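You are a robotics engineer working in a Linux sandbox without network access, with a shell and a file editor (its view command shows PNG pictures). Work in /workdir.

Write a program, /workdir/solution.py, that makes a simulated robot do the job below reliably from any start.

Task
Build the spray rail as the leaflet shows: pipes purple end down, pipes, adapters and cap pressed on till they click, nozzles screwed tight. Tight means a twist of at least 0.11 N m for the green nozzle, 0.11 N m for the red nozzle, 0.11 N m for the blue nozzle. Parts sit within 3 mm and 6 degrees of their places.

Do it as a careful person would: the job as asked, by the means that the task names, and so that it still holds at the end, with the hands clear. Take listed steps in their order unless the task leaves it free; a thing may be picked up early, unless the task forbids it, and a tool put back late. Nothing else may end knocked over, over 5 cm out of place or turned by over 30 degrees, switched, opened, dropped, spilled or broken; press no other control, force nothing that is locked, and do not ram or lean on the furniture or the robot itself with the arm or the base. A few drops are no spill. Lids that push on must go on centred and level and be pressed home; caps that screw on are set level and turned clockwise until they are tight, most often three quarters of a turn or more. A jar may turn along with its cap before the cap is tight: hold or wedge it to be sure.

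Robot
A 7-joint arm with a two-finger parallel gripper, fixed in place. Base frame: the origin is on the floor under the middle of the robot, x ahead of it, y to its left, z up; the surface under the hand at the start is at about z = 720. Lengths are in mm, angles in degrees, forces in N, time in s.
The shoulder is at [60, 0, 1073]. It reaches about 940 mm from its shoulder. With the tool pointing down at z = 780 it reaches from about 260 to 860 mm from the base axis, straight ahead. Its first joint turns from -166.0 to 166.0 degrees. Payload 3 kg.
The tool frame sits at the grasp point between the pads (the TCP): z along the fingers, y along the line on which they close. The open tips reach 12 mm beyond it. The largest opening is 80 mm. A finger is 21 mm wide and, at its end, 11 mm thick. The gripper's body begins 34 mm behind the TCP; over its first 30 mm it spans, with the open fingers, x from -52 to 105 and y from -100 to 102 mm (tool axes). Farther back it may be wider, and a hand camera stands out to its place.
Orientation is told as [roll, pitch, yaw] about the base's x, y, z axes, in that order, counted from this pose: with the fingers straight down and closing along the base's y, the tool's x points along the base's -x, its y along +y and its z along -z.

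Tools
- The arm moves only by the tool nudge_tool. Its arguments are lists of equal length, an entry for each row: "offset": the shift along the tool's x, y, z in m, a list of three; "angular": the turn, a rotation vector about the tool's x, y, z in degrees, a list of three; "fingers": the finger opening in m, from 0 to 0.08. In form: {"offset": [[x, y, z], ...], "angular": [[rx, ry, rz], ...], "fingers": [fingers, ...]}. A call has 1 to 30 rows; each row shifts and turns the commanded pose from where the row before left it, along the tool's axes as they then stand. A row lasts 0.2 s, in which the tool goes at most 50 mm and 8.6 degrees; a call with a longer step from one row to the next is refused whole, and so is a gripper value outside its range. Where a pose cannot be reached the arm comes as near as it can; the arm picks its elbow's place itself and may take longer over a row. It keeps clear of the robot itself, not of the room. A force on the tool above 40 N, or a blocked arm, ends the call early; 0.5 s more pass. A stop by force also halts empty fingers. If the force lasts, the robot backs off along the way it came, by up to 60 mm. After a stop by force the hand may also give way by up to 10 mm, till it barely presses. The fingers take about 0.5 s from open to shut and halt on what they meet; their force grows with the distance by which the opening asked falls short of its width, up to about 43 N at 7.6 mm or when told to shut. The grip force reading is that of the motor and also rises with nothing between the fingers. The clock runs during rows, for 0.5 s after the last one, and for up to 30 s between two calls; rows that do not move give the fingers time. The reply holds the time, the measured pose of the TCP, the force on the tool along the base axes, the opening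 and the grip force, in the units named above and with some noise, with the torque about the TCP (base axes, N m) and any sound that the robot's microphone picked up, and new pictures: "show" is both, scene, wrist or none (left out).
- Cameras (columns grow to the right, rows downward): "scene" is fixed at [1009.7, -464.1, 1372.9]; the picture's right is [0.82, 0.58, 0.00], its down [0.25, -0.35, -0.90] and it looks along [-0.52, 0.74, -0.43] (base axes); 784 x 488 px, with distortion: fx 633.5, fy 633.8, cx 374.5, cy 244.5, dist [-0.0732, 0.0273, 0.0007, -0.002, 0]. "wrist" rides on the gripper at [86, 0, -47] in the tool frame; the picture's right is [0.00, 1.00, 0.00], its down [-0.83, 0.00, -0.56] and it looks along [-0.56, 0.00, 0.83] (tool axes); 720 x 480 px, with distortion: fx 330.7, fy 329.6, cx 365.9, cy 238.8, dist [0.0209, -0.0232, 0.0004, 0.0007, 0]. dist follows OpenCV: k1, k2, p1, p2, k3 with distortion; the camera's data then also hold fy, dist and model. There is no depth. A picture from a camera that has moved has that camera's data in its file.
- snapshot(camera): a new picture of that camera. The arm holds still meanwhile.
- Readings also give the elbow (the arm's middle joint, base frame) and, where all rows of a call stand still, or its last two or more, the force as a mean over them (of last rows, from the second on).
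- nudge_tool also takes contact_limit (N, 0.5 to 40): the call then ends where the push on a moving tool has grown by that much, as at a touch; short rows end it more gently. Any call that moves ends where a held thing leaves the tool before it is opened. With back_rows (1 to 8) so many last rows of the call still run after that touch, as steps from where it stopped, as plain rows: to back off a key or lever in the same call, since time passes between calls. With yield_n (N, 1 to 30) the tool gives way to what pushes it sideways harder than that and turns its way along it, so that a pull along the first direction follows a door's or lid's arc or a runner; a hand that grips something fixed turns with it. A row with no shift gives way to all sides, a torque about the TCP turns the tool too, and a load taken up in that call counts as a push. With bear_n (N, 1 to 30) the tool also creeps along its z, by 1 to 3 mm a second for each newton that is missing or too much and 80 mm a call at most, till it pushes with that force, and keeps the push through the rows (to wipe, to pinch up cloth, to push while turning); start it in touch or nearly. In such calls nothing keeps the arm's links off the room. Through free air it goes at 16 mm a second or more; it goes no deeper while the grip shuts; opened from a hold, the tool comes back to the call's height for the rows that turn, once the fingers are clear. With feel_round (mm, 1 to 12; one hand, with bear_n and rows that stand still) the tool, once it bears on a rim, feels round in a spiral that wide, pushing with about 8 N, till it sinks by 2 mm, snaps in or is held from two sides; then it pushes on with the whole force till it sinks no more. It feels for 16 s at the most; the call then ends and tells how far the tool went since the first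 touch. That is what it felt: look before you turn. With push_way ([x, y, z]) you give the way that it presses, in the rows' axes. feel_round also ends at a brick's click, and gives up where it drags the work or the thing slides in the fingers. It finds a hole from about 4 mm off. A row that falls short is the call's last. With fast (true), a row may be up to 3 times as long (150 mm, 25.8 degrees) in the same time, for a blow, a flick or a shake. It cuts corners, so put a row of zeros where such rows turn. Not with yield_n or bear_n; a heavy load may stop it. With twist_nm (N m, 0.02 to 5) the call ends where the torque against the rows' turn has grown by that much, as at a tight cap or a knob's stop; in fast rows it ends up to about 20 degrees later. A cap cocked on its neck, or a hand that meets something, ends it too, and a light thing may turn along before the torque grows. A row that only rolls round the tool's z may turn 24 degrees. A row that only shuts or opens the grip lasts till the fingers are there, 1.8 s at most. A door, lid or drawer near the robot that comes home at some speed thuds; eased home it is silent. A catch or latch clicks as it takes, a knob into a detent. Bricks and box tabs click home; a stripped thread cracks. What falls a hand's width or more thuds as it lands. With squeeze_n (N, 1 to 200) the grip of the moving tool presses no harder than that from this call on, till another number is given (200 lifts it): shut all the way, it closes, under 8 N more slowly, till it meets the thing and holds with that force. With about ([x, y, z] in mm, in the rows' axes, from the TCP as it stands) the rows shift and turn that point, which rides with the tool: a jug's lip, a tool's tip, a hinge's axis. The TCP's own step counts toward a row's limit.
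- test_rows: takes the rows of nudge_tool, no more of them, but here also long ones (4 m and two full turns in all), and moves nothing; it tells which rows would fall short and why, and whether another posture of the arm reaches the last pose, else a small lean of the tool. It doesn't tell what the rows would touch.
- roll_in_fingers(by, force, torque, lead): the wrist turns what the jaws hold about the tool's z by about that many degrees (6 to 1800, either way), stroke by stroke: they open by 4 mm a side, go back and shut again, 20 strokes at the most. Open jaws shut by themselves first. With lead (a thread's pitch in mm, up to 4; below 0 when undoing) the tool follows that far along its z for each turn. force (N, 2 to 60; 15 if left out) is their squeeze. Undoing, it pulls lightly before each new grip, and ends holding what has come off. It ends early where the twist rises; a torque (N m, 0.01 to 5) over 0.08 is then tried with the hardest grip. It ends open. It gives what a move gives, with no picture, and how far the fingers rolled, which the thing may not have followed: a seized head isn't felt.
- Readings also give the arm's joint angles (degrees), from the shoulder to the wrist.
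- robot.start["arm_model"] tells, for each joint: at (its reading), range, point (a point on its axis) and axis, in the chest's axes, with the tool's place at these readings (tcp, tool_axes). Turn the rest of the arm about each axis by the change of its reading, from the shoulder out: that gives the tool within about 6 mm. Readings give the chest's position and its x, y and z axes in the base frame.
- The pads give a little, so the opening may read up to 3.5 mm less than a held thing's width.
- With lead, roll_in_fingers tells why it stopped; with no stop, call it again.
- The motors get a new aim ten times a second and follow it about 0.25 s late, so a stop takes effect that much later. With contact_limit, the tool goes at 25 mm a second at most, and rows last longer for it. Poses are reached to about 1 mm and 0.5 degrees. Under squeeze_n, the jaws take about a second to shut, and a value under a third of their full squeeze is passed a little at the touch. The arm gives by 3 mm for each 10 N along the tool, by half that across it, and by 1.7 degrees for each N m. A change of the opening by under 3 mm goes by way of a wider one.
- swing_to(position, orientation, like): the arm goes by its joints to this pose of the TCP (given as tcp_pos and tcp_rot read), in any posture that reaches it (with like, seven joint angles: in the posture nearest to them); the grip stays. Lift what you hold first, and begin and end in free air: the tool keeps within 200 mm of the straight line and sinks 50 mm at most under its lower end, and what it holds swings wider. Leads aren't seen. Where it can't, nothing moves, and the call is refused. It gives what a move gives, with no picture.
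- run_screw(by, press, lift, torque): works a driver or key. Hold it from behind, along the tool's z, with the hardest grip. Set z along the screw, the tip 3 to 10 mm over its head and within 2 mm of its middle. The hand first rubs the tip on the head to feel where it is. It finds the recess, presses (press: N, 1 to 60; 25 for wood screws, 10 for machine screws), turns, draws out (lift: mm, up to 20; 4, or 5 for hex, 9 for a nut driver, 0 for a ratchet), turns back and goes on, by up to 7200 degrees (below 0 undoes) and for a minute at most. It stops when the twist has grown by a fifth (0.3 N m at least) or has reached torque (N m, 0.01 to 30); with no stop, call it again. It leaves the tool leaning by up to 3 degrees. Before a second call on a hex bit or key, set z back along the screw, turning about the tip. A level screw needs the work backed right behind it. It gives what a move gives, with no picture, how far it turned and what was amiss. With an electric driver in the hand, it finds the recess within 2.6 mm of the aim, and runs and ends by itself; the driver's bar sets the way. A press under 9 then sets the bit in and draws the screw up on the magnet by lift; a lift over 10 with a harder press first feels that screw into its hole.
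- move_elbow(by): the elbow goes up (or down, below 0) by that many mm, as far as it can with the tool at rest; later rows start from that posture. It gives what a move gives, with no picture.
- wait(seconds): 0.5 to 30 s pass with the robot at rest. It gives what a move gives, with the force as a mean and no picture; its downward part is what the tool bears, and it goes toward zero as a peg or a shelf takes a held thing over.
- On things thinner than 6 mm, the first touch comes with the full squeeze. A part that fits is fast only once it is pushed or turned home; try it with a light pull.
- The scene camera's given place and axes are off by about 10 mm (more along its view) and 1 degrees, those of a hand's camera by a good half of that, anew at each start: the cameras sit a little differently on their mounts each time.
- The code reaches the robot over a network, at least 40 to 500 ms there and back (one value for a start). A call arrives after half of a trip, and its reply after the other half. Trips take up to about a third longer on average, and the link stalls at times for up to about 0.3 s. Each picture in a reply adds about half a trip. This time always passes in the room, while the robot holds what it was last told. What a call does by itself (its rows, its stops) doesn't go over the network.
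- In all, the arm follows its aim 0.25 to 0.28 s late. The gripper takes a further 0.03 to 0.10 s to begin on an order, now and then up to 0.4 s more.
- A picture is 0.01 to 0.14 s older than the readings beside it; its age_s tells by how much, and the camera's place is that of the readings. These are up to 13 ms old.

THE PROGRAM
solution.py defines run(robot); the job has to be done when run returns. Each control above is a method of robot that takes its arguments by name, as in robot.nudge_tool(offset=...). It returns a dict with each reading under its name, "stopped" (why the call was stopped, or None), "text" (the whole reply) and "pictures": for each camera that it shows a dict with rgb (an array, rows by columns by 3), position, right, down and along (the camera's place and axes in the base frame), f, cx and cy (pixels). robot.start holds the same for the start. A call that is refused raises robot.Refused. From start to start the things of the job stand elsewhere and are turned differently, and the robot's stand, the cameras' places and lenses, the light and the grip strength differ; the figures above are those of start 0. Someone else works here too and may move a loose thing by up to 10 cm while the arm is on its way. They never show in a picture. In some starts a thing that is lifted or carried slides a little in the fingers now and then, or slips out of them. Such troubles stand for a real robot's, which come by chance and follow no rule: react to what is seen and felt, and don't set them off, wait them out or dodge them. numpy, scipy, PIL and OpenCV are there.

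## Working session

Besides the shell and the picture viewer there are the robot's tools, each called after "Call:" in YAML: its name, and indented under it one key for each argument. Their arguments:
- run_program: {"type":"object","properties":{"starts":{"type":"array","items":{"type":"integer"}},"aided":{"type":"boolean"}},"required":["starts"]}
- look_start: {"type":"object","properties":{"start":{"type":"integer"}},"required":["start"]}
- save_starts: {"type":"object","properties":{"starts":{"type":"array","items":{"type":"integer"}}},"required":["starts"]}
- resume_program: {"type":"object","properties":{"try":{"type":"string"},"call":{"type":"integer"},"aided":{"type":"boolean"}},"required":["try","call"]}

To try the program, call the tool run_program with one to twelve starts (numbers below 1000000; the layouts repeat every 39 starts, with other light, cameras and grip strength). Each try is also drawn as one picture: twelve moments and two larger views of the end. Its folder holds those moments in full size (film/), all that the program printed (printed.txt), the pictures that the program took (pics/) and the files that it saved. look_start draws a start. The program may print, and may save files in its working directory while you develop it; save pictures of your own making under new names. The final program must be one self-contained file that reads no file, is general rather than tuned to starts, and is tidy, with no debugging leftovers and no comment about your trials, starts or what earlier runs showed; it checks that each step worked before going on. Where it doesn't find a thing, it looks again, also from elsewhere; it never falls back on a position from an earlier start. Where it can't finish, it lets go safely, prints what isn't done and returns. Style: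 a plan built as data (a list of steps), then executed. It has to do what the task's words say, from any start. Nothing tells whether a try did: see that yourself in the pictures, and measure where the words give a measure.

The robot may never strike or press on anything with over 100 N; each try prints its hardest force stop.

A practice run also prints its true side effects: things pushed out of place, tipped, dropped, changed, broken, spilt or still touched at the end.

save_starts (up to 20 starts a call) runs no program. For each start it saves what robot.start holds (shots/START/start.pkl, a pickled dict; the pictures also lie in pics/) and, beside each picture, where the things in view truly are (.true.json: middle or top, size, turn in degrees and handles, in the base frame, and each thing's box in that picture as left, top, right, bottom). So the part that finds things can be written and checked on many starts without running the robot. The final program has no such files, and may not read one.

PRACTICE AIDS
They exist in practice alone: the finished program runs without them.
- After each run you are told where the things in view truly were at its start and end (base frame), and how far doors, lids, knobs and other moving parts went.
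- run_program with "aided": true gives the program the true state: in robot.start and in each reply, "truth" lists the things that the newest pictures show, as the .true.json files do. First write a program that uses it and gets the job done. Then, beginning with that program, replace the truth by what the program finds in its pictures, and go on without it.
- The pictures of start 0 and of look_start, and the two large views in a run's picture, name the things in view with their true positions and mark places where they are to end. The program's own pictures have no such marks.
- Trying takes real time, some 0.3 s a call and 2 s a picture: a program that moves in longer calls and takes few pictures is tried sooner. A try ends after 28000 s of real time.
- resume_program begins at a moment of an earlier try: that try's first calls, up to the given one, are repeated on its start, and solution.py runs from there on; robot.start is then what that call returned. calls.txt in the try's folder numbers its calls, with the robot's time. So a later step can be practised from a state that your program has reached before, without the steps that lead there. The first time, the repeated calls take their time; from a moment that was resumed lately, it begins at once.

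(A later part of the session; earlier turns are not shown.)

Call:
run_program:
  starts: [39,40,42,43,44,45,46,47,48,49]
  aided: true

```text
start 39: the program ran to its end; ended at 1497 s after 767 calls; force stops 0; side effects: none; picture: runs/032_start39/film.png
truly, at the start (base frame, mm): yellow screen middle [656.0, 458.0, 733.0], turned -30.0 degrees; yellow screen middle [364.0, 451.0, 733.0], turned 51.0 degrees; yellow screen middle [741.0, 476.0, 733.0], turned -130.0 degrees; long riser middle [339.0, 847.0, 792.0], turned -50.0 degrees; short riser middle [97.0, 757.0, 757.0], turned 99.0 degrees; medium riser middle [426.0, 673.0, 770.0], turned -76.0 degrees; stub pipe middle [328.0, 366.0, 746.0], turned -171.0 degrees; black adapter middle [515.0, 609.0, 741.0], turned -25.0 degrees; purple adapter middle [415.0, 420.0, 741.0], turned 105.0 degrees; grey adapter middle [307.0, 537.0, 741.0], turned 112.0 degrees; green nozzle middle [656.0, 259.0, 731.0], turned 88.0 degrees; red nozzle middle [444.0, 292.0, 731.0], turned 46.0 degrees; blue nozzle middle [358.0, 566.0, 731.0], turned 107.0 degrees; flush cap middle [479.0, 389.0, 733.0], turned -48.0 degrees
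truly, at the end (base frame, mm): long riser middle [353.0, 658.0, 841.0], turned 178.0 degrees; short riser middle [417.0, 594.0, 816.0], turned 59.0 degrees; medium riser middle [481.0, 530.0, 828.0], turned -74.0 degrees; stub pipe middle [544.0, 467.0, 804.0], turned 179.0 degrees; black adapter middle [353.0, 658.0, 906.0], turned 26.0 degrees; purple adapter middle [417.0, 594.0, 856.0], turned -175.0 degrees; grey adapter middle [481.0, 530.0, 881.0], turned 121.0 degrees; green nozzle middle [353.0, 658.0, 928.0], turned 93.0 degrees; red nozzle middle [417.0, 594.0, 878.0], turned 30.0 degrees; blue nozzle middle [481.0, 530.0, 903.0], turned 108.0 degrees; flush cap middle [544.0, 467.0, 824.0], turned -18.0 degrees; screen board middle [594.0, 318.0, 729.0], turned -45.0 degrees; spray rail leaflet middle [615.0, 742.0, 853.0], turned -40.0 degrees
truly, parts that move: brown mailer left inner wall turns from 90 (shut) to 0 (open) degrees: 0 at the start, 0 to 0 on the way, 0 at the end; brown mailer left wall top turns from 90 (shut) to 0 (open) degrees: 0 at the start, 0 to 0 on the way, 0 at the end
The spray rail is built.

start 40: the program ran to its end; ended at 1179 s after 752 calls; force stops 0; side effects: none; picture: runs/032_start40/film.png
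truly, at the start (base frame, mm): yellow screen middle [609.0, 468.0, 733.0], turned -42.0 degrees; yellow screen middle [431.0, 171.0, 733.0], turned -36.0 degrees; yellow screen middle [524.0, 486.0, 733.0], turned 26.0 degrees; long riser middle [248.0, 672.0, 792.0], turned -57.0 degrees; short riser middle [138.0, 836.0, 757.0], turned -89.0 degrees; medium riser middle [112.0, 447.0, 770.0], turned -81.0 degrees; stub pipe middle [331.0, 459.0, 746.0], turned -136.0 degrees; black adapter middle [29.0, 627.0, 741.0], turned 8.0 degrees; purple adapter middle [396.0, 246.0, 741.0], turned -155.0 degrees; grey adapter middle [352.0, 712.0, 741.0], turned 101.0 degrees; green nozzle middle [488.0, 166.0, 731.0], turned 62.0 degrees; red nozzle middle [717.0, 477.0, 731.0], turned 152.0 degrees; blue nozzle middle [612.0, 231.0, 731.0], turned 137.0 degrees; flush cap middle [355.0, 293.0, 733.0], turned 2.0 degrees; screen board middle [559.0, 283.0, 729.0], turned -45.0 degrees
truly, at the end (base frame, mm): long riser middle [318.0, 622.0, 841.0], turned -57.0 degrees; short riser middle [382.0, 559.0, 816.0], turned 121.0 degrees; medium riser middle [445.0, 495.0, 828.0], turned -110.0 degrees; stub pipe middle [509.0, 431.0, 804.0], turned -116.0 degrees; black adapter middle [318.0, 622.0, 906.0], turned -37.0 degrees; purple adapter middle [382.0, 559.0, 856.0], turned -164.0 degrees; grey adapter middle [445.0, 495.0, 881.0], turned 156.0 degrees; green nozzle middle [318.0, 622.0, 928.0], turned 60.0 degrees; red nozzle middle [382.0, 559.0, 878.0], turned 130.0 degrees; blue nozzle middle [445.0, 495.0, 903.0], turned 123.0 degrees; flush cap middle [509.0, 431.0, 824.0], turned 22.0 degrees; screen board middle [559.0, 283.0, 729.0], turned -45.0 degrees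; spray rail leaflet middle [564.0, 726.0, 853.0], turned -48.0 degrees
truly, parts that move: brown mailer left inner wall turns from 90 (shut) to 0 (open) degrees: 0 at the start, 0 to 0 on the way, 0 at the end
first screen: the fingers shut to 0 mm
first screen: something has been moved
second screen: something has been moved
The spray rail is built.

start 42: the program ran to its end; ended at 1382 s after 768 calls; force stops 0; side effects: none; picture: runs/032_start42/film.png
truly, at the start (base frame, mm): yellow screen middle [512.0, 325.0, 733.0], turned -125.0 degrees; yellow screen middle [459.0, 400.0, 733.0], turned -161.0 degrees; yellow screen middle [447.0, 211.0, 733.0], turned -175.0 degrees; long riser middle [291.0, 849.0, 792.0], turned -41.0 degrees; short riser middle [407.0, 460.0, 757.0], turned 158.0 degrees; medium riser middle [329.0, 452.0, 770.0], turned 112.0 degrees; stub pipe middle [219.0, 567.0, 746.0], turned -98.0 degrees; black adapter middle [283.0, 388.0, 741.0], turned 76.0 degrees; purple adapter middle [360.0, 540.0, 741.0], turned -174.0 degrees; grey adapter middle [481.0, 663.0, 741.0], turned 90.0 degrees; green nozzle middle [283.0, 593.0, 731.0], turned -40.0 degrees; red nozzle middle [370.0, 410.0, 731.0], turned 142.0 degrees; blue nozzle middle [565.0, 559.0, 731.0], turned -175.0 degrees; flush cap middle [642.0, 481.0, 733.0], turned 139.0 degrees; screen board middle [594.0, 318.0, 729.0], turned -45.0 degrees
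truly, at the end (base frame, mm): long riser middle [354.0, 658.0, 841.0], turned -141.0 degrees; short riser middle [417.0, 594.0, 816.0], turned -131.0 degrees; medium riser middle [481.0, 530.0, 828.0], turned 112.0 degrees; stub pipe middle [544.0, 467.0, 804.0], turned -128.0 degrees; black adapter middle [354.0, 658.0, 906.0], turned 67.0 degrees; purple adapter middle [417.0, 594.0, 856.0], turned -112.0 degrees; grey adapter middle [481.0, 530.0, 881.0], turned -46.0 degrees; green nozzle middle [354.0, 658.0, 928.0], turned -25.0 degrees; red nozzle middle [417.0, 594.0, 878.0], turned 109.0 degrees; blue nozzle middle [481.0, 530.0, 903.0], turned 13.0 degrees; flush cap middle [544.0, 467.0, 824.0], turned -154.0 degrees; screen board middle [594.0, 318.0, 729.0], turned -45.0 degrees; spray rail leaflet middle [641.0, 756.0, 853.0], turned -50.0 degrees
truly, parts that move: brown mailer left inner wall turns from 90 (shut) to 0 (open) degrees: 0 at the start, 0 to 0 on the way, 0 at the end
flush cap: something has been moved
long riser: it stands 3.3 mm too high
The spray rail is built.

start 43: the program ran to its end; ended at 1110 s after 723 calls; force stops 0; side effects: none; picture: runs/032_start43/film.png
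truly, at the start (base frame, mm): yellow screen middle [418.0, 321.0, 733.0], turned 154.0 degrees; yellow screen middle [515.0, 423.0, 733.0], turned 144.0 degrees; yellow screen middle [478.0, 166.0, 741.0], turned -47.0 degrees; long riser middle [292.0, 734.0, 792.0], turned -39.0 degrees; short riser middle [177.0, 720.0, 757.0], turned 94.0 degrees; medium riser middle [270.0, 445.0, 770.0], turned 160.0 degrees; stub pipe middle [191.0, 489.0, 746.0], turned 117.0 degrees; black adapter middle [473.0, 563.0, 741.0], turned 149.0 degrees; purple adapter middle [229.0, 322.0, 741.0], turned -105.0 degrees; grey adapter middle [27.0, 528.0, 741.0], turned -75.0 degrees; green nozzle middle [364.0, 370.0, 731.0], turned -75.0 degrees; red nozzle middle [288.0, 249.0, 731.0], turned 32.0 degrees; blue nozzle middle [373.0, 222.0, 731.0], turned -171.0 degrees; flush cap middle [685.0, 277.0, 733.0], turned 170.0 degrees; peg board middle [232.0, 660.0, 733.0], turned -39.0 degrees
truly, at the end (base frame, mm): long riser middle [283.0, 587.0, 841.0], turned -49.0 degrees; short riser middle [346.0, 523.0, 816.0], turned 64.0 degrees; medium riser middle [410.0, 460.0, 828.0], turned 160.0 degrees; stub pipe middle [474.0, 396.0, 804.0], turned 87.0 degrees; black adapter middle [283.0, 587.0, 906.0], turned -150.0 degrees; purple adapter middle [346.0, 523.0, 856.0], turned -110.0 degrees; grey adapter middle [410.0, 460.0, 881.0], turned -126.0 degrees; green nozzle middle [283.0, 587.0, 928.0], turned -58.0 degrees; red nozzle middle [346.0, 523.0, 878.0], turned 6.0 degrees; blue nozzle middle [410.0, 460.0, 903.0], turned 171.0 degrees; flush cap middle [474.0, 396.0, 824.0], turned -150.0 degrees; spray rail leaflet middle [585.0, 654.0, 853.0], turned -44.0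 degrees; screen board middle [530.0, 227.0, 729.0], turned -56.0 degrees
truly, parts that move: brown mailer left inner wall turns from 90 (shut) to 0 (open) degrees: 0 at the start, 0 to 0 on the way, 0 at the end
purple adapter: something has been moved
The spray rail is built.

start 44: the program ran to its end; ended at 1022 s after 459 calls; force stops 0; side effects: none; picture: runs/032_start44/film.png
truly, at the start (base frame, mm): yellow screen middle [485.0, 269.0, 733.0], turned 73.0 degrees; yellow screen middle [772.0, 473.0, 733.0], turned -73.0 degrees; yellow screen middle [432.0, 549.0, 733.0], turned -115.0 degrees; long riser middle [343.0, 721.0, 792.0], turned -18.0 degrees; short riser middle [507.0, 662.0, 757.0], turned -111.0 degrees; medium riser middle [380.0, 789.0, 770.0], turned 125.0 degrees; stub pipe middle [376.0, 398.0, 746.0], turned -20.0 degrees; black adapter middle [123.0, 767.0, 741.0], turned 109.0 degrees; purple adapter middle [531.0, 437.0, 741.0], turned 91.0 degrees; grey adapter middle [425.0, 444.0, 741.0], turned 159.0 degrees; green nozzle middle [608.0, 367.0, 731.0], turned -148.0 degrees; red nozzle middle [594.0, 590.0, 731.0], turned -162.0 degrees; blue nozzle middle [387.0, 494.0, 731.0], turned 164.0 degrees; flush cap middle [448.0, 339.0, 733.0], turned 100.0 degrees; peg board middle [313.0, 630.0, 733.0], turned -18.0 degrees
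truly, at the end (base frame, mm): yellow screen middle [485.0, 269.0, 733.0], turned 73.0 degrees; yellow screen middle [866.0, 472.0, 733.0], turned -75.0 degrees; yellow screen middle [424.0, 658.0, 916.0], turned -45.0 degrees; long riser middle [424.0, 658.0, 841.0], turned -18.0 degrees; short riser middle [488.0, 594.0, 816.0], turned -61.0 degrees; medium riser middle [551.0, 530.0, 828.0], turned -5.0 degrees; stub pipe middle [615.0, 467.0, 804.0], turned -30.0 degrees; black adapter middle [424.0, 658.0, 906.0], turned 89.0 degrees; purple adapter middle [488.0, 594.0, 856.0], turned 151.0 degrees; grey adapter middle [551.0, 530.0, 881.0], turned 150.0 degrees; green nozzle middle [608.0, 367.0, 731.0], turned -148.0 degrees; red nozzle middle [150.0, 619.0, 731.0], turned -62.0 degrees; blue nozzle middle [387.0, 494.0, 731.0], turned 164.0 degrees; flush cap middle [448.0, 339.0, 733.0], turned 100.0 degrees; screen board middle [665.0, 318.0, 729.0], turned -45.0 degrees; blue tape spool middle [866.0, 152.0, 728.0], turned -45.0 degrees
second screen: the fingers shut to 0 mm
second screen: something has been moved
second screen: the hand has no room for it
second screen: the hand has no room for it
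second screen: the hand has no room for it
second screen: the hand has no room for it
second screen: the hand has no room for it
second screen: the hand has no room for it
second screen: the hand has no room for it
second screen: the hand has no room for it
second screen: the hand has no room for it
Stopped: the second screen could not be fitted
Not done: second screen, third screen, red nozzle, blue nozzle, green nozzle, flush cap

start 45: the program ran to its end; ended at 1117 s after 485 calls; force stops 0; side effects: none; picture: runs/032_start45/film.png
truly, at the start (base frame, mm): yellow screen middle [291.0, 338.0, 733.0], turned -105.0 degrees; yellow screen middle [413.0, 609.0, 733.0], turned -58.0 degrees; yellow screen middle [422.0, 533.0, 733.0], turned 111.0 degrees; long riser middle [110.0, 765.0, 792.0], turned -58.0 degrees; short riser middle [349.0, 632.0, 757.0], turned -22.0 degrees; medium riser middle [109.0, 629.0, 770.0], turned -59.0 degrees; stub pipe middle [56.0, 614.0, 746.0], turned -147.0 degrees; black adapter middle [234.0, 274.0, 741.0], turned -144.0 degrees; purple adapter middle [177.0, 838.0, 741.0], turned -130.0 degrees; grey adapter middle [174.0, 467.0, 741.0], turned -27.0 degrees; green nozzle middle [196.0, 404.0, 731.0], turned 137.0 degrees; red nozzle middle [316.0, 402.0, 731.0], turned -125.0 degrees; blue nozzle middle [491.0, 505.0, 731.0], turned 84.0 degrees; flush cap middle [425.0, 387.0, 733.0], turned 173.0 degrees; screen board middle [452.0, 318.0, 729.0], turned -45.0 degrees
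truly, at the end (base frame, mm): yellow screen middle [212.0, 658.0, 916.0], turned -40.0 degrees; yellow screen middle [349.0, 660.0, 733.0], turned -58.0 degrees; yellow screen middle [422.0, 533.0, 733.0], turned 111.0 degrees; long riser middle [212.0, 658.0, 841.0], turned -68.0 degrees; short riser middle [276.0, 594.0, 816.0], turned 9.0 degrees; medium riser middle [339.0, 530.0, 828.0], turned -109.0 degrees; stub pipe middle [403.0, 467.0, 804.0], turned 123.0 degrees; black adapter middle [212.0, 658.0, 906.0], turned -125.0 degrees; purple adapter middle [276.0, 594.0, 856.0], turned -30.0 degrees; grey adapter middle [339.0, 530.0, 881.0], turned -37.0 degrees; green nozzle middle [196.0, 404.0, 731.0], turned 137.0 degrees; red nozzle middle [316.0, 402.0, 731.0], turned -125.0 degrees; blue nozzle middle [491.0, 505.0, 731.0], turned 84.0 degrees; flush cap middle [425.0, 387.0, 733.0], turned 173.0 degrees; spray rail leaflet middle [477.0, 726.0, 853.0], turned -43.0 degrees
truly, parts that move: brown mailer left inner wall turns from 90 (shut) to 0 (open) degrees: 0 at the start, 0 to 0 on the way, 0 at the end
first screen: the fingers shut to 0 mm
first screen: something has been moved
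second screen: something has been moved
second screen: the hand has no room for it
second screen: the hand has no room for it
second screen: the hand has no room for it
second screen: the hand has no room for it
second screen: the hand has no room for it
second screen: the hand has no room for it
second screen: the hand has no room for it
Stopped: the second screen could not be fitted
Not done: second screen, third screen, red nozzle, blue nozzle, green nozzle, flush cap

start 46: the program ran to its end; ended at 1324 s after 808 calls; force stops 0; side effects: none; picture: runs/032_start46/film.png
truly, at the start (base frame, mm): yellow screen middle [580.0, 257.0, 733.0], turned -177.0 degrees; yellow screen middle [546.0, 289.0, 733.0], turned -170.0 degrees; yellow screen middle [491.0, 410.0, 733.0], turned -20.0 degrees; long riser middle [344.0, 691.0, 792.0], turned -45.0 degrees; short riser middle [346.0, 607.0, 757.0], turned 34.0 degrees; medium riser middle [263.0, 788.0, 770.0], turned -106.0 degrees; stub pipe middle [291.0, 368.0, 746.0], turned 167.0 degrees; black adapter middle [415.0, 463.0, 741.0], turned 119.0 degrees; purple adapter middle [164.0, 699.0, 741.0], turned -56.0 degrees; grey adapter middle [159.0, 619.0, 741.0], turned 23.0 degrees; green nozzle middle [629.0, 488.0, 731.0], turned -83.0 degrees; red nozzle middle [469.0, 373.0, 731.0], turned 141.0 degrees; blue nozzle middle [535.0, 157.0, 731.0], turned 50.0 degrees; flush cap middle [456.0, 312.0, 733.0], turned 45.0 degrees; screen board middle [665.0, 248.0, 729.0], turned -45.0 degrees
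truly, at the end (base frame, mm): long riser middle [424.0, 587.0, 841.0], turned -55.0 degrees; short riser middle [488.0, 523.0, 816.0], turned 74.0 degrees; medium riser middle [551.0, 460.0, 828.0], turned 94.0 degrees; stub pipe middle [615.0, 396.0, 804.0], turned 147.0 degrees; black adapter middle [424.0, 587.0, 906.0], turned 134.0 degrees; purple adapter middle [488.0, 523.0, 856.0], turned -94.0 degrees; grey adapter middle [551.0, 460.0, 881.0], turned -22.0 degrees; green nozzle middle [424.0, 587.0, 928.0], turned -49.0 degrees; red nozzle middle [488.0, 523.0, 878.0], turned 114.0 degrees; blue nozzle middle [551.0, 460.0, 903.0], turned 49.0 degrees; flush cap middle [615.0, 396.0, 824.0], turned 75.0 degrees; screen board middle [665.0, 248.0, 729.0], turned -45.0 degrees; spray rail leaflet middle [678.0, 686.0, 853.0], turned -43.0 degrees
green nozzle: something has been moved
The spray rail is built.

start 47: the program ran to its end; ended at 1038 s after 714 calls; force stops 0; side effects: none; picture: runs/032_start47/film.png
truly, at the start (base frame, mm): yellow screen middle [613.0, 341.0, 733.0], turned -76.0 degrees; yellow screen middle [355.0, 361.0, 733.0], turned 102.0 degrees; yellow screen middle [498.0, 547.0, 733.0], turned 22.0 degrees; long riser middle [237.0, 820.0, 792.0], turned -45.0 degrees; short riser middle [342.0, 418.0, 757.0], turned -174.0 degrees; medium riser middle [115.0, 597.0, 770.0], turned 161.0 degrees; stub pipe middle [397.0, 640.0, 746.0], turned -40.0 degrees; black adapter middle [77.0, 464.0, 741.0], turned 7.0 degrees; purple adapter middle [-32.0, 695.0, 741.0], turned -88.0 degrees; grey adapter middle [201.0, 610.0, 741.0], turned -123.0 degrees; green nozzle middle [534.0, 213.0, 731.0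], turned -7.0 degrees; red nozzle middle [210.0, 390.0, 731.0], turned -121.0 degrees; blue nozzle middle [160.0, 416.0, 731.0], turned 96.0 degrees; flush cap middle [422.0, 380.0, 733.0], turned -15.0 degrees
truly, at the end (base frame, mm): long riser middle [283.0, 658.0, 841.0], turned -9.0 degrees; short riser middle [346.0, 594.0, 816.0], turned -165.0 degrees; medium riser middle [410.0, 530.0, 828.0], turned 132.0 degrees; stub pipe middle [474.0, 467.0, 804.0], turned 1.0 degrees; black adapter middle [283.0, 658.0, 906.0], turned -8.0 degrees; purple adapter middle [346.0, 594.0, 856.0], turned -122.0 degrees; grey adapter middle [410.0, 530.0, 881.0], turned -88.0 degrees; green nozzle middle [283.0, 658.0, 928.0], turned 13.0 degrees; red nozzle middle [346.0, 594.0, 878.0], turned -151.0 degrees; blue nozzle middle [410.0, 530.0, 903.0], turned 47.0 degrees; flush cap middle [474.0, 467.0, 824.0], turned 6.0 degrees; screen board middle [523.0, 318.0, 729.0], turned -45.0 degrees; spray rail leaflet middle [494.0, 796.0, 853.0], turned -41.0 degrees
truly, parts that move: brown mailer left inner wall turns from 90 (shut) to 0 (open) degrees: 0 at the start, 0 to 0 on the way, 0 at the end
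The spray rail is built.

start 48: the program ran to its end; ended at 1392 s after 857 calls; force stops 0; side effects: none; picture: runs/032_start48/film.png
truly, at the start (base frame, mm): yellow screen middle [255.0, 397.0, 733.0], turned -69.0 degrees; yellow screen middle [456.0, 387.0, 733.0], turned 165.0 degrees; yellow screen middle [451.0, 327.0, 733.0], turned -77.0 degrees; long riser middle [212.0, 747.0, 792.0], turned -49.0 degrees; short riser middle [135.0, 472.0, 757.0], turned 53.0 degrees; medium riser middle [245.0, 837.0, 770.0], turned 9.0 degrees; stub pipe middle [80.0, 806.0, 746.0], turned 129.0 degrees; black adapter middle [329.0, 748.0, 741.0], turned -31.0 degrees; purple adapter middle [-78.0, 668.0, 741.0], turned -102.0 degrees; grey adapter middle [325.0, 431.0, 741.0], turned 36.0 degrees; green nozzle middle [283.0, 549.0, 731.0], turned -52.0 degrees; red nozzle middle [582.0, 206.0, 731.0], turned 142.0 degrees; blue nozzle middle [484.0, 549.0, 731.0], turned 116.0 degrees; flush cap middle [618.0, 450.0, 733.0], turned -13.0 degrees; screen board middle [523.0, 318.0, 729.0], turned -45.0 degrees; peg board middle [139.0, 684.0, 733.0], turned -49.0 degrees
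truly, at the end (base frame, mm): long riser middle [283.0, 658.0, 841.0], turned -49.0 degrees; short riser middle [346.0, 594.0, 816.0], turned 33.0 degrees; medium riser middle [410.0, 530.0, 828.0], turned -131.0 degrees; stub pipe middle [474.0, 467.0, 804.0], turned 119.0 degrees; black adapter middle [283.0, 658.0, 906.0], turned -146.0 degrees; purple adapter middle [346.0, 594.0, 856.0], turned -150.0 degrees; grey adapter middle [410.0, 530.0, 881.0], turned 16.0 degrees; green nozzle middle [283.0, 658.0, 928.0], turned -10.0 degrees; red nozzle middle [346.0, 594.0, 878.0], turned 147.0 degrees; blue nozzle middle [410.0, 530.0, 903.0], turned 129.0 degrees; flush cap middle [474.0, 467.0, 824.0], turned 36.0 degrees; screen board middle [523.0, 318.0, 729.0], turned -45.0 degrees; spray rail leaflet middle [581.0, 732.0, 853.0], turned -53.0 degrees
truly, parts that move: brown mailer left inner wall turns from 90 (shut) to 0 (open) degrees: 0 at the start, 0 to 0 on the way, 0 at the end; brown mailer left wall top turns from 90 (shut) to 0 (open) degrees: 0 at the start, 0 to 0 on the way, 0 at the end
black adapter: the arm was stopped on its way (stopped in row 6: the held thing left the tool; the commanded pose is now the measured one)
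medium riser: it stands 3.7 mm too high
purple adapter: something has been moved
The spray rail is built.

start 49: the program ran to its end; ended at 1149 s after 779 calls; force stops 0; side effects: none; picture: runs/032_start49/film.png
truly, at the start (base frame, mm): yellow screen middle [374.0, 611.0, 733.0], turned -54.0 degrees; yellow screen middle [579.0, 325.0, 733.0], turned -100.0 degrees; yellow screen middle [584.0, 402.0, 733.0], turned -168.0 degrees; long riser middle [331.0, 781.0, 792.0], turned -46.0 degrees; short riser middle [143.0, 591.0, 757.0], turned 86.0 degrees; medium riser middle [388.0, 835.0, 770.0], turned -45.0 degrees; stub pipe middle [225.0, 510.0, 746.0], turned 11.0 degrees; black adapter middle [477.0, 296.0, 741.0], turned 79.0 degrees; purple adapter middle [417.0, 520.0, 741.0], turned -124.0 degrees; grey adapter middle [504.0, 477.0, 741.0], turned 130.0 degrees; green nozzle middle [323.0, 543.0, 731.0], turned 39.0 degrees; red nozzle middle [652.0, 391.0, 731.0], turned 173.0 degrees; blue nozzle middle [413.0, 450.0, 731.0], turned 114.0 degrees; flush cap middle [814.0, 326.0, 733.0], turned -48.0 degrees; screen board middle [665.0, 318.0, 729.0], turned -45.0 degrees
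truly, at the end (base frame, mm): long riser middle [424.0, 658.0, 841.0], turned -6.0 degrees; short riser middle [488.0, 594.0, 816.0], turned 55.0 degrees; medium riser middle [552.0, 530.0, 828.0], turned 165.0 degrees; stub pipe middle [615.0, 467.0, 804.0], turned -18.0 degrees; black adapter middle [424.0, 658.0, 906.0], turned 103.0 degrees; purple adapter middle [488.0, 594.0, 856.0], turned -50.0 degrees; grey adapter middle [552.0, 530.0, 881.0], turned 152.0 degrees; green nozzle middle [424.0, 658.0, 928.0], turned 3.0 degrees; red nozzle middle [488.0, 594.0, 878.0], turned 132.0 degrees; blue nozzle middle [552.0, 530.0, 903.0], turned 60.0 degrees; flush cap middle [615.0, 467.0, 824.0], turned 12.0 degrees; screen board middle [665.0, 318.0, 729.0], turned -45.0 degrees; spray rail leaflet middle [719.0, 716.0, 853.0], turned -44.0 degrees
medium riser: it did not come up freely
black adapter: it stands 3.6 mm too high
red nozzle: the arm was stopped on its way (stopped in row 6: the force on the tool changed by as much as was asked; the commanded pose now lies on the row's line, as far along as the tool got)
The spray rail is built.
```

```bash
cd /workdir; ./sl 032_start44 | tail -42; echo; ./sl 032_start45 | tail -36
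```

```text
   PLAN second screen cpu 5.9 None
   PLAN second screen cpu 5.9 None
   SEARCH cpu 1 missing []
     > second screen 0.47 [865.5, 472.4, 733.0] tilt 0 light -0.67
## second screen: the hand has no room for it
   PLAN second screen cpu 4.9 None
   PLAN second screen cpu 4.9 None
   SEARCH cpu 2 missing []
     > second screen 0.54 [865.2, 472.1, 733.0] tilt 0 light -0.65
## second screen: the hand has no room for it
   PLAN second screen cpu 7.1 None
   PLAN second screen cpu 7.6 None
   SEARCH cpu 1 missing []
     > second screen 0.50 [865.3, 472.2, 733.0] tilt 0 light -0.68
## second screen: the hand has no room for it
   PLAN second screen cpu 6.6 None
   PLAN second screen cpu 6.2 None
   SEARCH cpu 1 missing []
     > second screen 0.51 [865.3, 472.2, 733.0] tilt 0 light -0.64
## second screen: the hand has no room for it
   PLAN second screen cpu 6.4 None
   PLAN second screen cpu 6.8 None
   SEARCH cpu 1 missing []
     > second screen 0.48 [865.3, 472.1, 733.0] tilt 0 light -0.67
## second screen: the hand has no room for it
   PLAN second screen cpu 5.9 None
   PLAN second screen cpu 7.2 None
   SEARCH cpu 2 missing []
     > second screen 0.48 [865.6, 472.3, 733.0] tilt 0 light -0.67
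## second screen: the hand has no room for it
   PLAN second screen cpu 8.4 None
   PLAN second screen cpu 7.2 None
   SEARCH cpu 2 missing []
     > second screen 0.51 [865.4, 472.2, 733.0] tilt 0 light -0.63
## second screen: the hand has no room for it
   PLAN second screen cpu 6.9 None
   PLAN second screen cpu 7.9 None
   SEARCH cpu 1 missing []
     > second screen 0.51 [865.3, 472.2, 733.0] tilt 0 light -0.66
## second screen: the hand has no room for it
## Stopped: the second screen could not be fitted
## Not done: second screen, third screen, red nozzle, blue nozzle, green nozzle, flush cap

   PLAN second screen cpu 18.3 None
   SEARCH cpu 1 missing []
     > second screen 0.50 [348.6, 660.3, 733.0] tilt 0 light -0.74
## second screen: the hand has no room for it
   PLAN second screen cpu 12.3 None
   PLAN second screen cpu 15.3 None
   SEARCH cpu 1 missing []
     > second screen 0.51 [348.7, 660.3, 733.0] tilt 0 light -0.74
## second screen: the hand has no room for it
   PLAN second screen cpu 13.0 None
   PLAN second screen cpu 17.6 None
   SEARCH cpu 1 missing []
     > second screen 0.51 [348.6, 660.3, 733.0] tilt 0 light -0.69
## second screen: the hand has no room for it
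   PLAN second screen cpu 17.3 None
   PLAN second screen cpu 16.0 None
   SEARCH cpu 1 missing []
     > second screen 0.50 [348.8, 660.3, 733.0] tilt 0 light -0.68
## second screen: the hand has no room for it
   PLAN second screen cpu 16.1 None
   PLAN second screen cpu 14.7 None
   SEARCH cpu 1 missing []
     > second screen 0.50 [348.7, 660.4, 733.0] tilt 0 light -0.71
## second screen: the hand has no room for it
   PLAN second screen cpu 19.1 None
   PLAN second screen cpu 18.0 None
   SEARCH cpu 1 missing []
     > second screen 0.50 [348.8, 660.3, 733.0] tilt 0 light -0.71
## second screen: the hand has no room for it
   PLAN second screen cpu 18.7 None
   PLAN second screen cpu 18.2 None
   SEARCH cpu 1 missing []
     > second screen 0.48 [348.9, 660.2, 733.0] tilt 0 light -0.66
## second screen: the hand has no room for it
## Stopped: the second screen could not be fitted
## Not done: second screen, third screen, red nozzle, blue nozzle, green nozzle, flush cap
```

View /workdir/runs/032_start44/film.png

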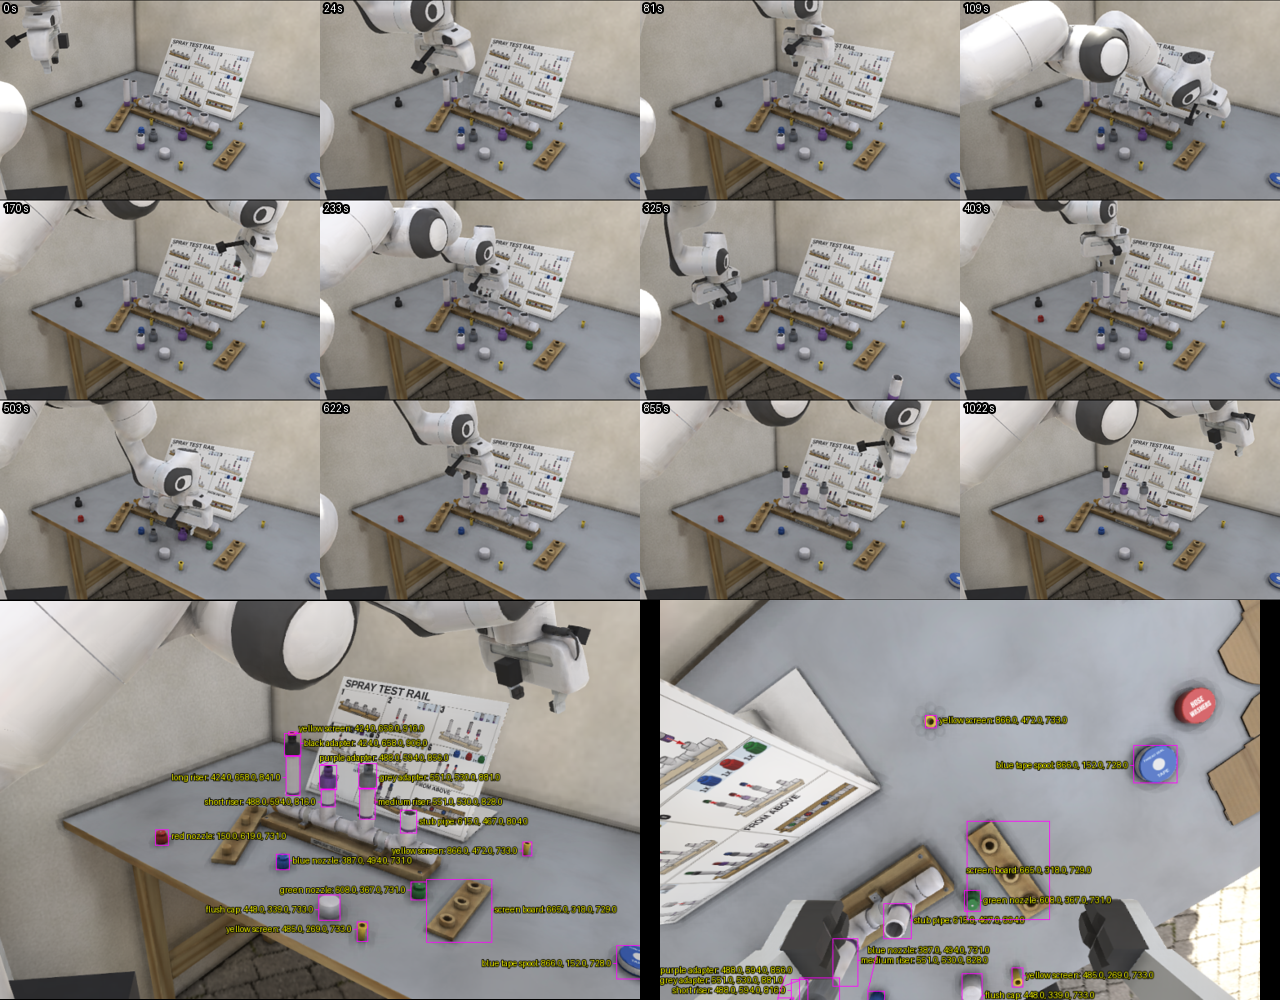

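View /workdir/runs/032_start45/film.png

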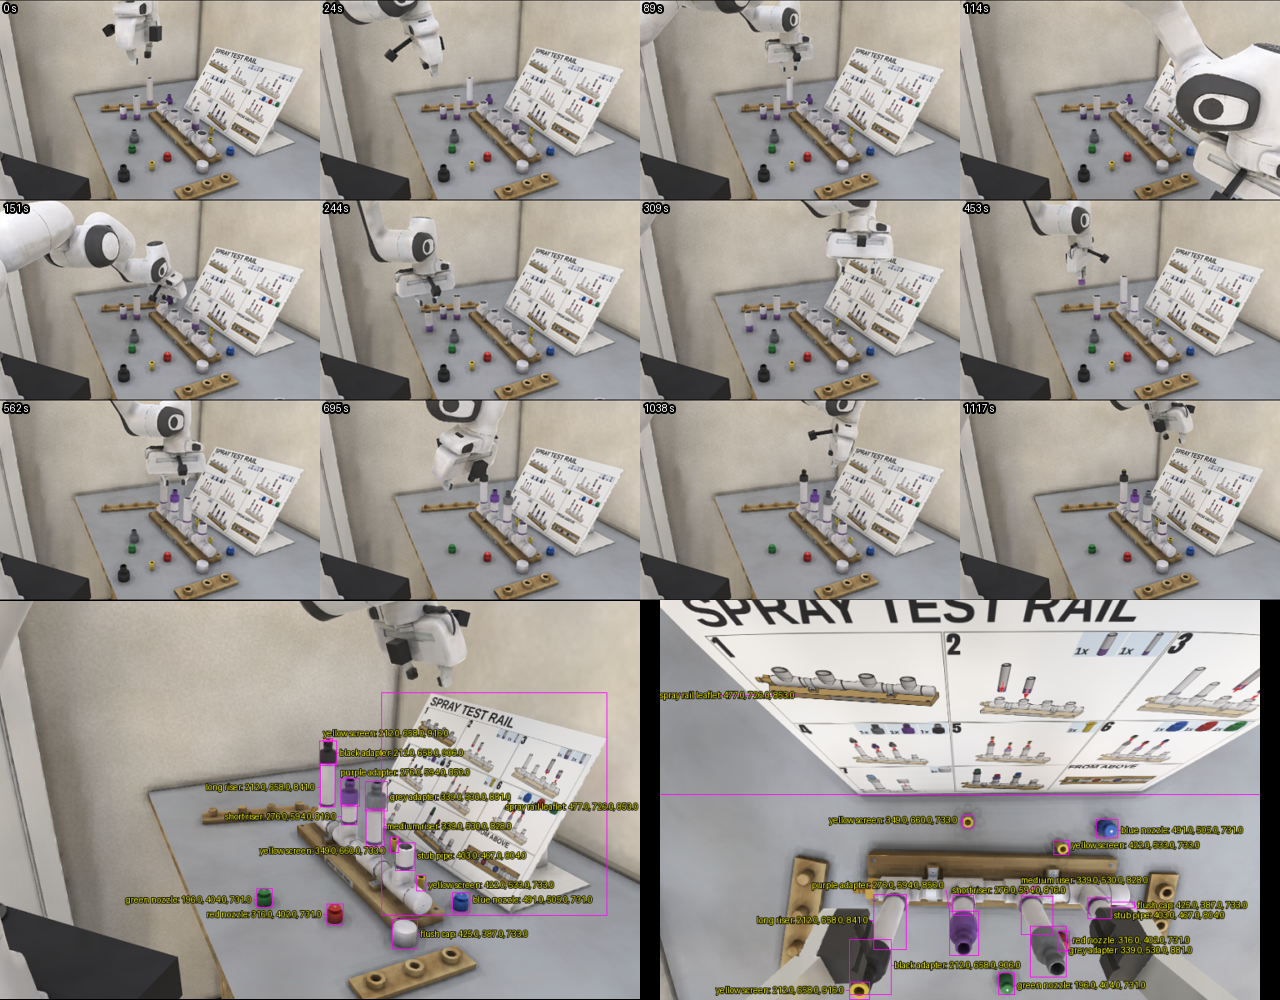

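```bash
cd /workdir; grep -n "##" runs/032_start44/log.txt | head -4; n=$(grep -n "##" runs/032_start44/log.txt | head -1 | cut -d: -f1); sed -n "$((n-26)),$((n+3))p" runs/032_start44/log.txt | cut -c1-220; echo ------; n=$(grep -n "##" runs/032_start45/log.txt | head -1 | cut -d: -f1); sed -n "$((n-24)),$((n+3))p" runs/032_start45/log.txt | cut -c1-220;  ./sl 032_start45 | head -30
```

```text
63:## second screen: the fingers shut to 0 mm
83:## second screen: something has been moved
99:## second screen: the hand has no room for it
451:## second screen: the hand has no room for it
       long riser 0.52 [343.3, 721.3, 792.5] tilt 0 light -0.61
       flush cap 0.52 [447.4, 338.4, 733.4] tilt 0 light -0.19
       first screen 0.52 [431.5, 548.8, 733.0] tilt 0 light -0.81
       red nozzle 0.49 [593.5, 590.3, 731.7] tilt 0 light -1.22
       blue nozzle 0.49 [386.8, 494.0, 731.7] tilt 0 light -0.99
       stub pipe 0.49 [375.8, 397.7, 746.0] tilt 0 light -0.65
       black adapter 0.49 [123.2, 766.4, 741.0] tilt 0 light -1.27
       second screen 0.46 [771.5, 472.8, 733.0] tilt 0 light -0.54
       green nozzle 0.46 [607.5, 367.0, 731.7] tilt 0 light -1.16
       short riser 0.46 [506.4, 662.3, 757.5] tilt 0 light -0.83
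       third screen 0.45 [485.0, 268.8, 733.0] tilt 0 light -0.72
       purple adapter 0.37 [530.4, 437.2, 741.0] tilt 0 light -0.81
       grey adapter 0.37 [424.6, 444.4, 741.0] tilt 0 light -0.81
   BENCH [519.6, 562.2, 793.0] -45.0 [[-560.0, 576.0], [-292.0, 368.0]] [[424.1, 657.7], [487.8, 594.0], [551.4, 530.4], [615.0, 466.7]] [-0.07 -0.74  4.49 -0.44  0.36  0.08]
   PLAN second screen cpu 3.6 cost 41.6 grip [15.0, 0.0, 26.0] slant 30 easing 0 pick h40 lean 30 open 32 place h90 lean 30 open 32
c38 t87.6 move_freely<go_over<take [770.3, 472.1, 890.2] [0.2, -30.0, 39.8] F [-0.2, 0.0, 0.0] Mz 0.02 gap 80.1 J [38, 57, -6, 67, 16, 27, -16] 
c39 t88.7 picture<look<check [770.0, 472.3, 890.1] [0.1, -30.0, 39.8] F [-0.6, 0.6, 0.4] Mz -0.01 gap 80.1 J [38, 57, -6, 67, 16, 27, -16] 
   snap 12
   CHECK True scr 0.56
c41 t91.0 move_freely<take<restage [774.2, 474.3, 805.5] [0.1, -30.0, 39.8] F [-0.6, -0.2, 0.3] Mz -0.01 gap 32.0 J [36, 69, -4, 59, 16, 23, -17] 
c42 t92.1 picture<look<check [774.1, 474.3, 805.3] [0.1, -29.9, 39.8] F [0.8, 0.5, 0.0] Mz 0.0 gap 32.0 J [36, 69, -4, 59, 16, 23, -17] 
   snap 13
   CHECK True scr 0.55
c44 t94.9 move_freely<settle<close_in [772.3, 472.6, 771.5] [0.1, -29.9, 40.3] F [0.6, 0.2, 0.0] Mz 0.0 gap 32.0 J [36, 73, -3, 56, 15, 22, -18] 
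c45 t96.7 move_freely<settle<close_in [770.9, 472.5, 750.3] [-0.3, -30.2, 40.1] F [0.2, 0.5, -0.2] Mz 0.0 gap 32.0 J [36, 76, -4, 53, 15, 21, -17] 
c46 t98.5 set_fingers<shut_on<close_in [770.9, 472.5, 750.5] [-0.3, -30.2, 40.0] F [-0.4, 0.4, 0.5] Mz 0.01 gap 0.4 J [36, 76, -4, 53, 15, 21, -17] 
## second screen: the fingers shut to 0 mm
c47 t99.5 set_fingers<free_hand<recover [770.9, 472.5, 750.5] [-0.3, -30.2, 40.0] F [0.1, 0.1, 0.5] Mz 0.05 gap 31.9 J [36, 76, -4, 53, 15, 21, -17] 
c48 t101.1 free_hand<recover<persist [771.2, 473.0, 789.4] [-0.2, -30.2, 40.0] F [-0.1, 0.4, -0.5] Mz 0.01 gap 31.9 J [37, 70, -6, 59, 18, 22, -18] 
   PLAN second screen cpu 2.9 cost 41.6 grip [15.0, 0.0, 26.0] slant 30 easing 0 pick h40 lean 30 open 32 place h90 lean 30 open 32
------
c100 t234.5 picture<look<hover [52.2, 500.8, 825.8] [-0.1, 0.2, 140.2] F [0.1, 1.1, -0.2] Mz 0.01 gap 26.0 J [79, 19, 11, 137, -9, 25, -43] 
   snap 22
   HELD short riser [-1.8, -0.0, 64.0] [0.7, 0.0, -100.0] pip 0.29 pip 0.31 pip 0.28 pip 0.22 TRUE [52.0, 501.0, 799.0] tilt 1 err [-0.9, 0.7, 0.3]
c102 t236.6 move_freely<set_down<restage [57.4, 501.2, 803.9] [-0.1, 0.3, 139.8] F [-0.4, -0.6, -0.6] Mz 0.0 gap 26.0 J [79, 22, 10, 136, -10, 22, -42] 
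c103 t239.7 set_down<restage<make_room [56.4, 501.1, 784.0] [0.0, 0.3, 140.2] F [-0.5, -0.6, 1.0] Mz 0.02 gap 26.0 J [80, 25, 9, 135, -12, 20, -41] ["stopped in row 11: the force on the tool changed by as much as was ask
c104 t240.8 set_fingers<open<let_go [56.4, 501.1, 784.0] [0.0, 0.3, 140.2] F [0.2, 0.3, 0.1] Mz 0.04 gap 42.8 J [80, 25, 9, 135, -12, 20, -41] 
c105 t242.7 move_freely<let_go<set_down [56.3, 500.6, 837.8] [0.0, 0.3, 140.2] F [-0.3, 0.5, 0.0] Mz -0.01 gap 42.8 J [77, 17, 12, 137, -8, 27, -44] 
c106 t243.8 picture<look<check [56.3, 500.6, 837.5] [0.0, 0.3, 140.2] F [0.6, -0.3, 0.6] Mz -0.01 gap 42.8 J [77, 17, 12, 137, -8, 27, -44] 
   snap 23
   CHECK True pip 0.48 pip 0.51 pip 0.53
   PLAN first screen cpu 1.8 cost 12.3 grip [-2.6, 0.0, 29.9] slant 5 easing 0 pick h50 lean 5 open 32 place h70 lean 5 open 32
c114 t260.3 move_freely<go_over<take [56.0, 499.7, 890.7] [0.2, 0.4, 140.2] F [1.2, 0.2, 0.9] Mz 0.01 gap 42.8 J [75, 10, 15, 137, -5, 34, -46] 
c115 t263.7 move_freely<go_over<take [414.3, 611.9, 890.8] [0.1, 5.0, 49.7] F [-0.4, -0.1, -0.8] Mz 0.01 gap 42.8 J [64, 42, -6, 82, 6, 61, 7] 
c116 t264.9 picture<look<check [414.3, 611.9, 890.5] [0.0, 5.0, 49.9] F [0.2, 0.2, 0.3] Mz -0.02 gap 42.8 J [64, 42, -6, 82, 6, 61, 7] 
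   snap 24
   CHECK True noz 0.44 scr 0.54 scr 0.36
c118 t267.4 move_freely<take<restage [413.2, 608.1, 804.5] [0.0, 5.0, 49.8] F [0.4, 0.1, 0.3] Mz 0.01 gap 31.8 J [65, 50, -7, 83, 8, 53, 6] 
c119 t268.5 picture<look<check [413.0, 608.3, 804.7] [0.0, 5.0, 49.8] F [0.2, 0.8, -0.6] Mz 0.01 gap 31.8 J [65, 50, -7, 83, 8, 53, 6] 
   snap 25
   CHECK True noz 0.40 scr 0.48 scr 0.40
c121 t271.5 move_freely<settle<close_in [412.2, 610.4, 771.2] [0.0, 5.0, 50.4] F [0.2, -0.9, -0.2] Mz 0.01 gap 31.8 J [65, 54, -6, 81, 8, 51, 5] 
c122 t273.4 move_freely<settle<close_in [413.5, 608.8, 751.1] [0.0, 5.1, 49.8] F [0.4, -0.9, -0.8] Mz 0.0 gap 31.8 J [64, 56, -6, 80, 8, 50, 6] 
c123 t274.2 move_freely<settle<close_in [413.2, 610.0, 750.4] [0.0, 5.1, 49.9] F [0.2, -0.9, 0.2] Mz 0.0 gap 31.8 J [64, 56, -6, 80, 8, 50, 6] 
c124 t275.9 set_fingers<shut_on<close_in [413.2, 609.9, 750.4] [0.0, 5.1, 49.9] F [-0.1, -0.3, 0.5] Mz 0.02 gap 0.1 J [64, 56, -6, 80, 8, 50, 6] 
## first screen: the fingers shut to 0 mm
c125 t276.9 set_fingers<free_hand<recover [413.2, 609.9, 750.4] [0.0, 5.1, 49.8] F [0.1, -0.1, -0.2] Mz 0.01 gap 32.1 J [64, 56, -6, 80, 8, 50, 6] 
c126 t278.6 free_hand<recover<persist [413.4, 610.1, 790.4] [0.0, 5.1, 49.9] F [-0.1, 0.5, 0.0] Mz 0.02 gap 32.1 J [64, 52, -6, 82, 7, 52, 6] 
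   PLAN first screen cpu 2.1 cost 12.2 grip [-2.6, 0.0, 29.9] slant 5 easing 0 pick h50 lean 5 open 32 place h70 lean 5 open 32
   SEARCH cpu 37 missing []
   BENCH [307.8, 562.3, 793.0] -45.1 [[-556.0, 588.0], [-292.0, 432.0]] [[212.4, 657.9], [276.0, 594.2], [339.6, 530.5], [403.1, 466.8]] [-7.07 -4.02 -2.67  0.35  0.55  0.07]
   PLAN purple adapter cpu 8.1 None
   PLAN long riser cpu 0.4 cost 2.5 grip [0.0, 0.0, 114.0] slant 0 easing 0 pick h130 lean 0 open 43 place h60 lean 0 open 43
   GRIP long riser [0.1, 0.0, 113.3] [-0.2, -0.0, -100.0] TRUE [110.0, 765.0, 792.0] tilt 0 err [0.1, 1.4, 0.5]
   HELD long riser [-0.9, -0.0, 113.3] [-0.2, -0.0, -100.0] pip 0.22 pip 0.22 pip 0.08 pip 0.08 TRUE [605.0, 175.0, 822.0] tilt 1 err [1.4, 0.9, 0.3]
   PLAN purple adapter cpu 6.9 cost 64.4 grip [4.8, -0.0, 24.9] slant 20 easing 0 pick h70 lean 20 open 49 place h110 lean 20 open 49
   GRIP purple adapter [4.5, -0.0, 25.4] [-34.4, 0.0, -93.9] TRUE [177.0, 838.0, 741.0] tilt 0 err [-0.5, 0.1, 0.0]
   HELD purple adapter [2.8, 0.0, 26.0] [-34.4, 0.0, -93.9] ada 0.30 ada 0.28 ada 0.26 ada 0.32 TRUE [465.0, 90.0, 782.0] tilt 0 err [-0.2, 1.5, -0.7]
   PLAN first screen cpu 14.5 None
   PLAN short riser cpu 0.6 cost 0.3 grip [0.0, 0.0, 64.0] slant 0 easing 0 pick h90 lean 0 open 43 place h140 lean 0 open 43
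   GRIP short riser [-1.1, 0.0, 64.0] [0.7, 0.0, -100.0] TRUE [349.0, 632.0, 757.0] tilt 0 err [0.8, 0.6, 0.5]
   HELD short riser [-1.8, -0.0, 64.0] [0.7, 0.0, -100.0] pip 0.29 pip 0.31 pip 0.28 pip 0.22 TRUE [52.0, 501.0, 799.0] tilt 1 err [-0.9, 0.7, 0.3]
   PLAN first screen cpu 1.8 cost 12.3 grip [-2.6, 0.0, 29.9] slant 5 easing 0 pick h50 lean 5 open 32 place h70 lean 5 open 32
## first screen: the fingers shut to 0 mm
   PLAN first screen cpu 2.1 cost 12.2 grip [-2.6, 0.0, 29.9] slant 5 easing 0 pick h50 lean 5 open 32 place h70 lean 5 open 32
   SEARCH cpu 1 missing []
     > first screen 0.50 [291.2, 337.2, 733.0] tilt 0 light -0.44
   CHECK False noz 0.45 scr 0.00 scr 0.34
## first screen: something has been moved
== STEP short riser call 147 real 19:38:47
   PLAN short riser cpu 0.5 cost 4.1 grip [0.0, 0.0, 64.0] slant 0 easing 0 pick h140 lean 0 open 43 place h120 lean 0 open 43
   GRIP short riser [-1.0, -0.0, 64.3] [0.0, 0.0, -100.0] TRUE [57.0, 501.0, 757.0] tilt 0 err [-1.2, -0.1, 0.5]
   HELD short riser [-1.7, 0.0, 64.3] [-0.0, -0.0, -100.0] pip 0.29 pip 0.32 pip 0.32 pip 0.22 TRUE [275.0, 594.0, 873.0] tilt 0 err [-0.5, 0.9, 0.4]
   MATE [275.4, 594.4, 778.0] moved [-0.6, 0.3] soc 0.35
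   ABOVE short riser 0.5 pip 0.48 TRUE [276.0, 594.0, 816.0] tilt 0 err [-0.6, 0.4, -0.5]
== STEP long riser call 175 real 19:39:44
   PLAN long riser cpu 0.4 cost 0.0 grip [0.0, 0.0, 114.0] slant 0 easing 0 pick h60 lean 0 open 43 place h120 lean 0 open 43
   GRIP long riser [0.3, -0.0, 113.1] [0.0, 0.0, -100.0] TRUE [604.0, 176.0, 782.0] tilt 0 err [-0.0, 0.7, 0.5]
   HELD long riser [0.4, -0.0, 113.1] [-0.0, 0.0, -100.0] pip 0.32 pip 0.28 pip 0.28 pip 0.34 TRUE [213.0, 658.0, 899.0] tilt 0 err [-0.4, -0.1, 0.1]
```

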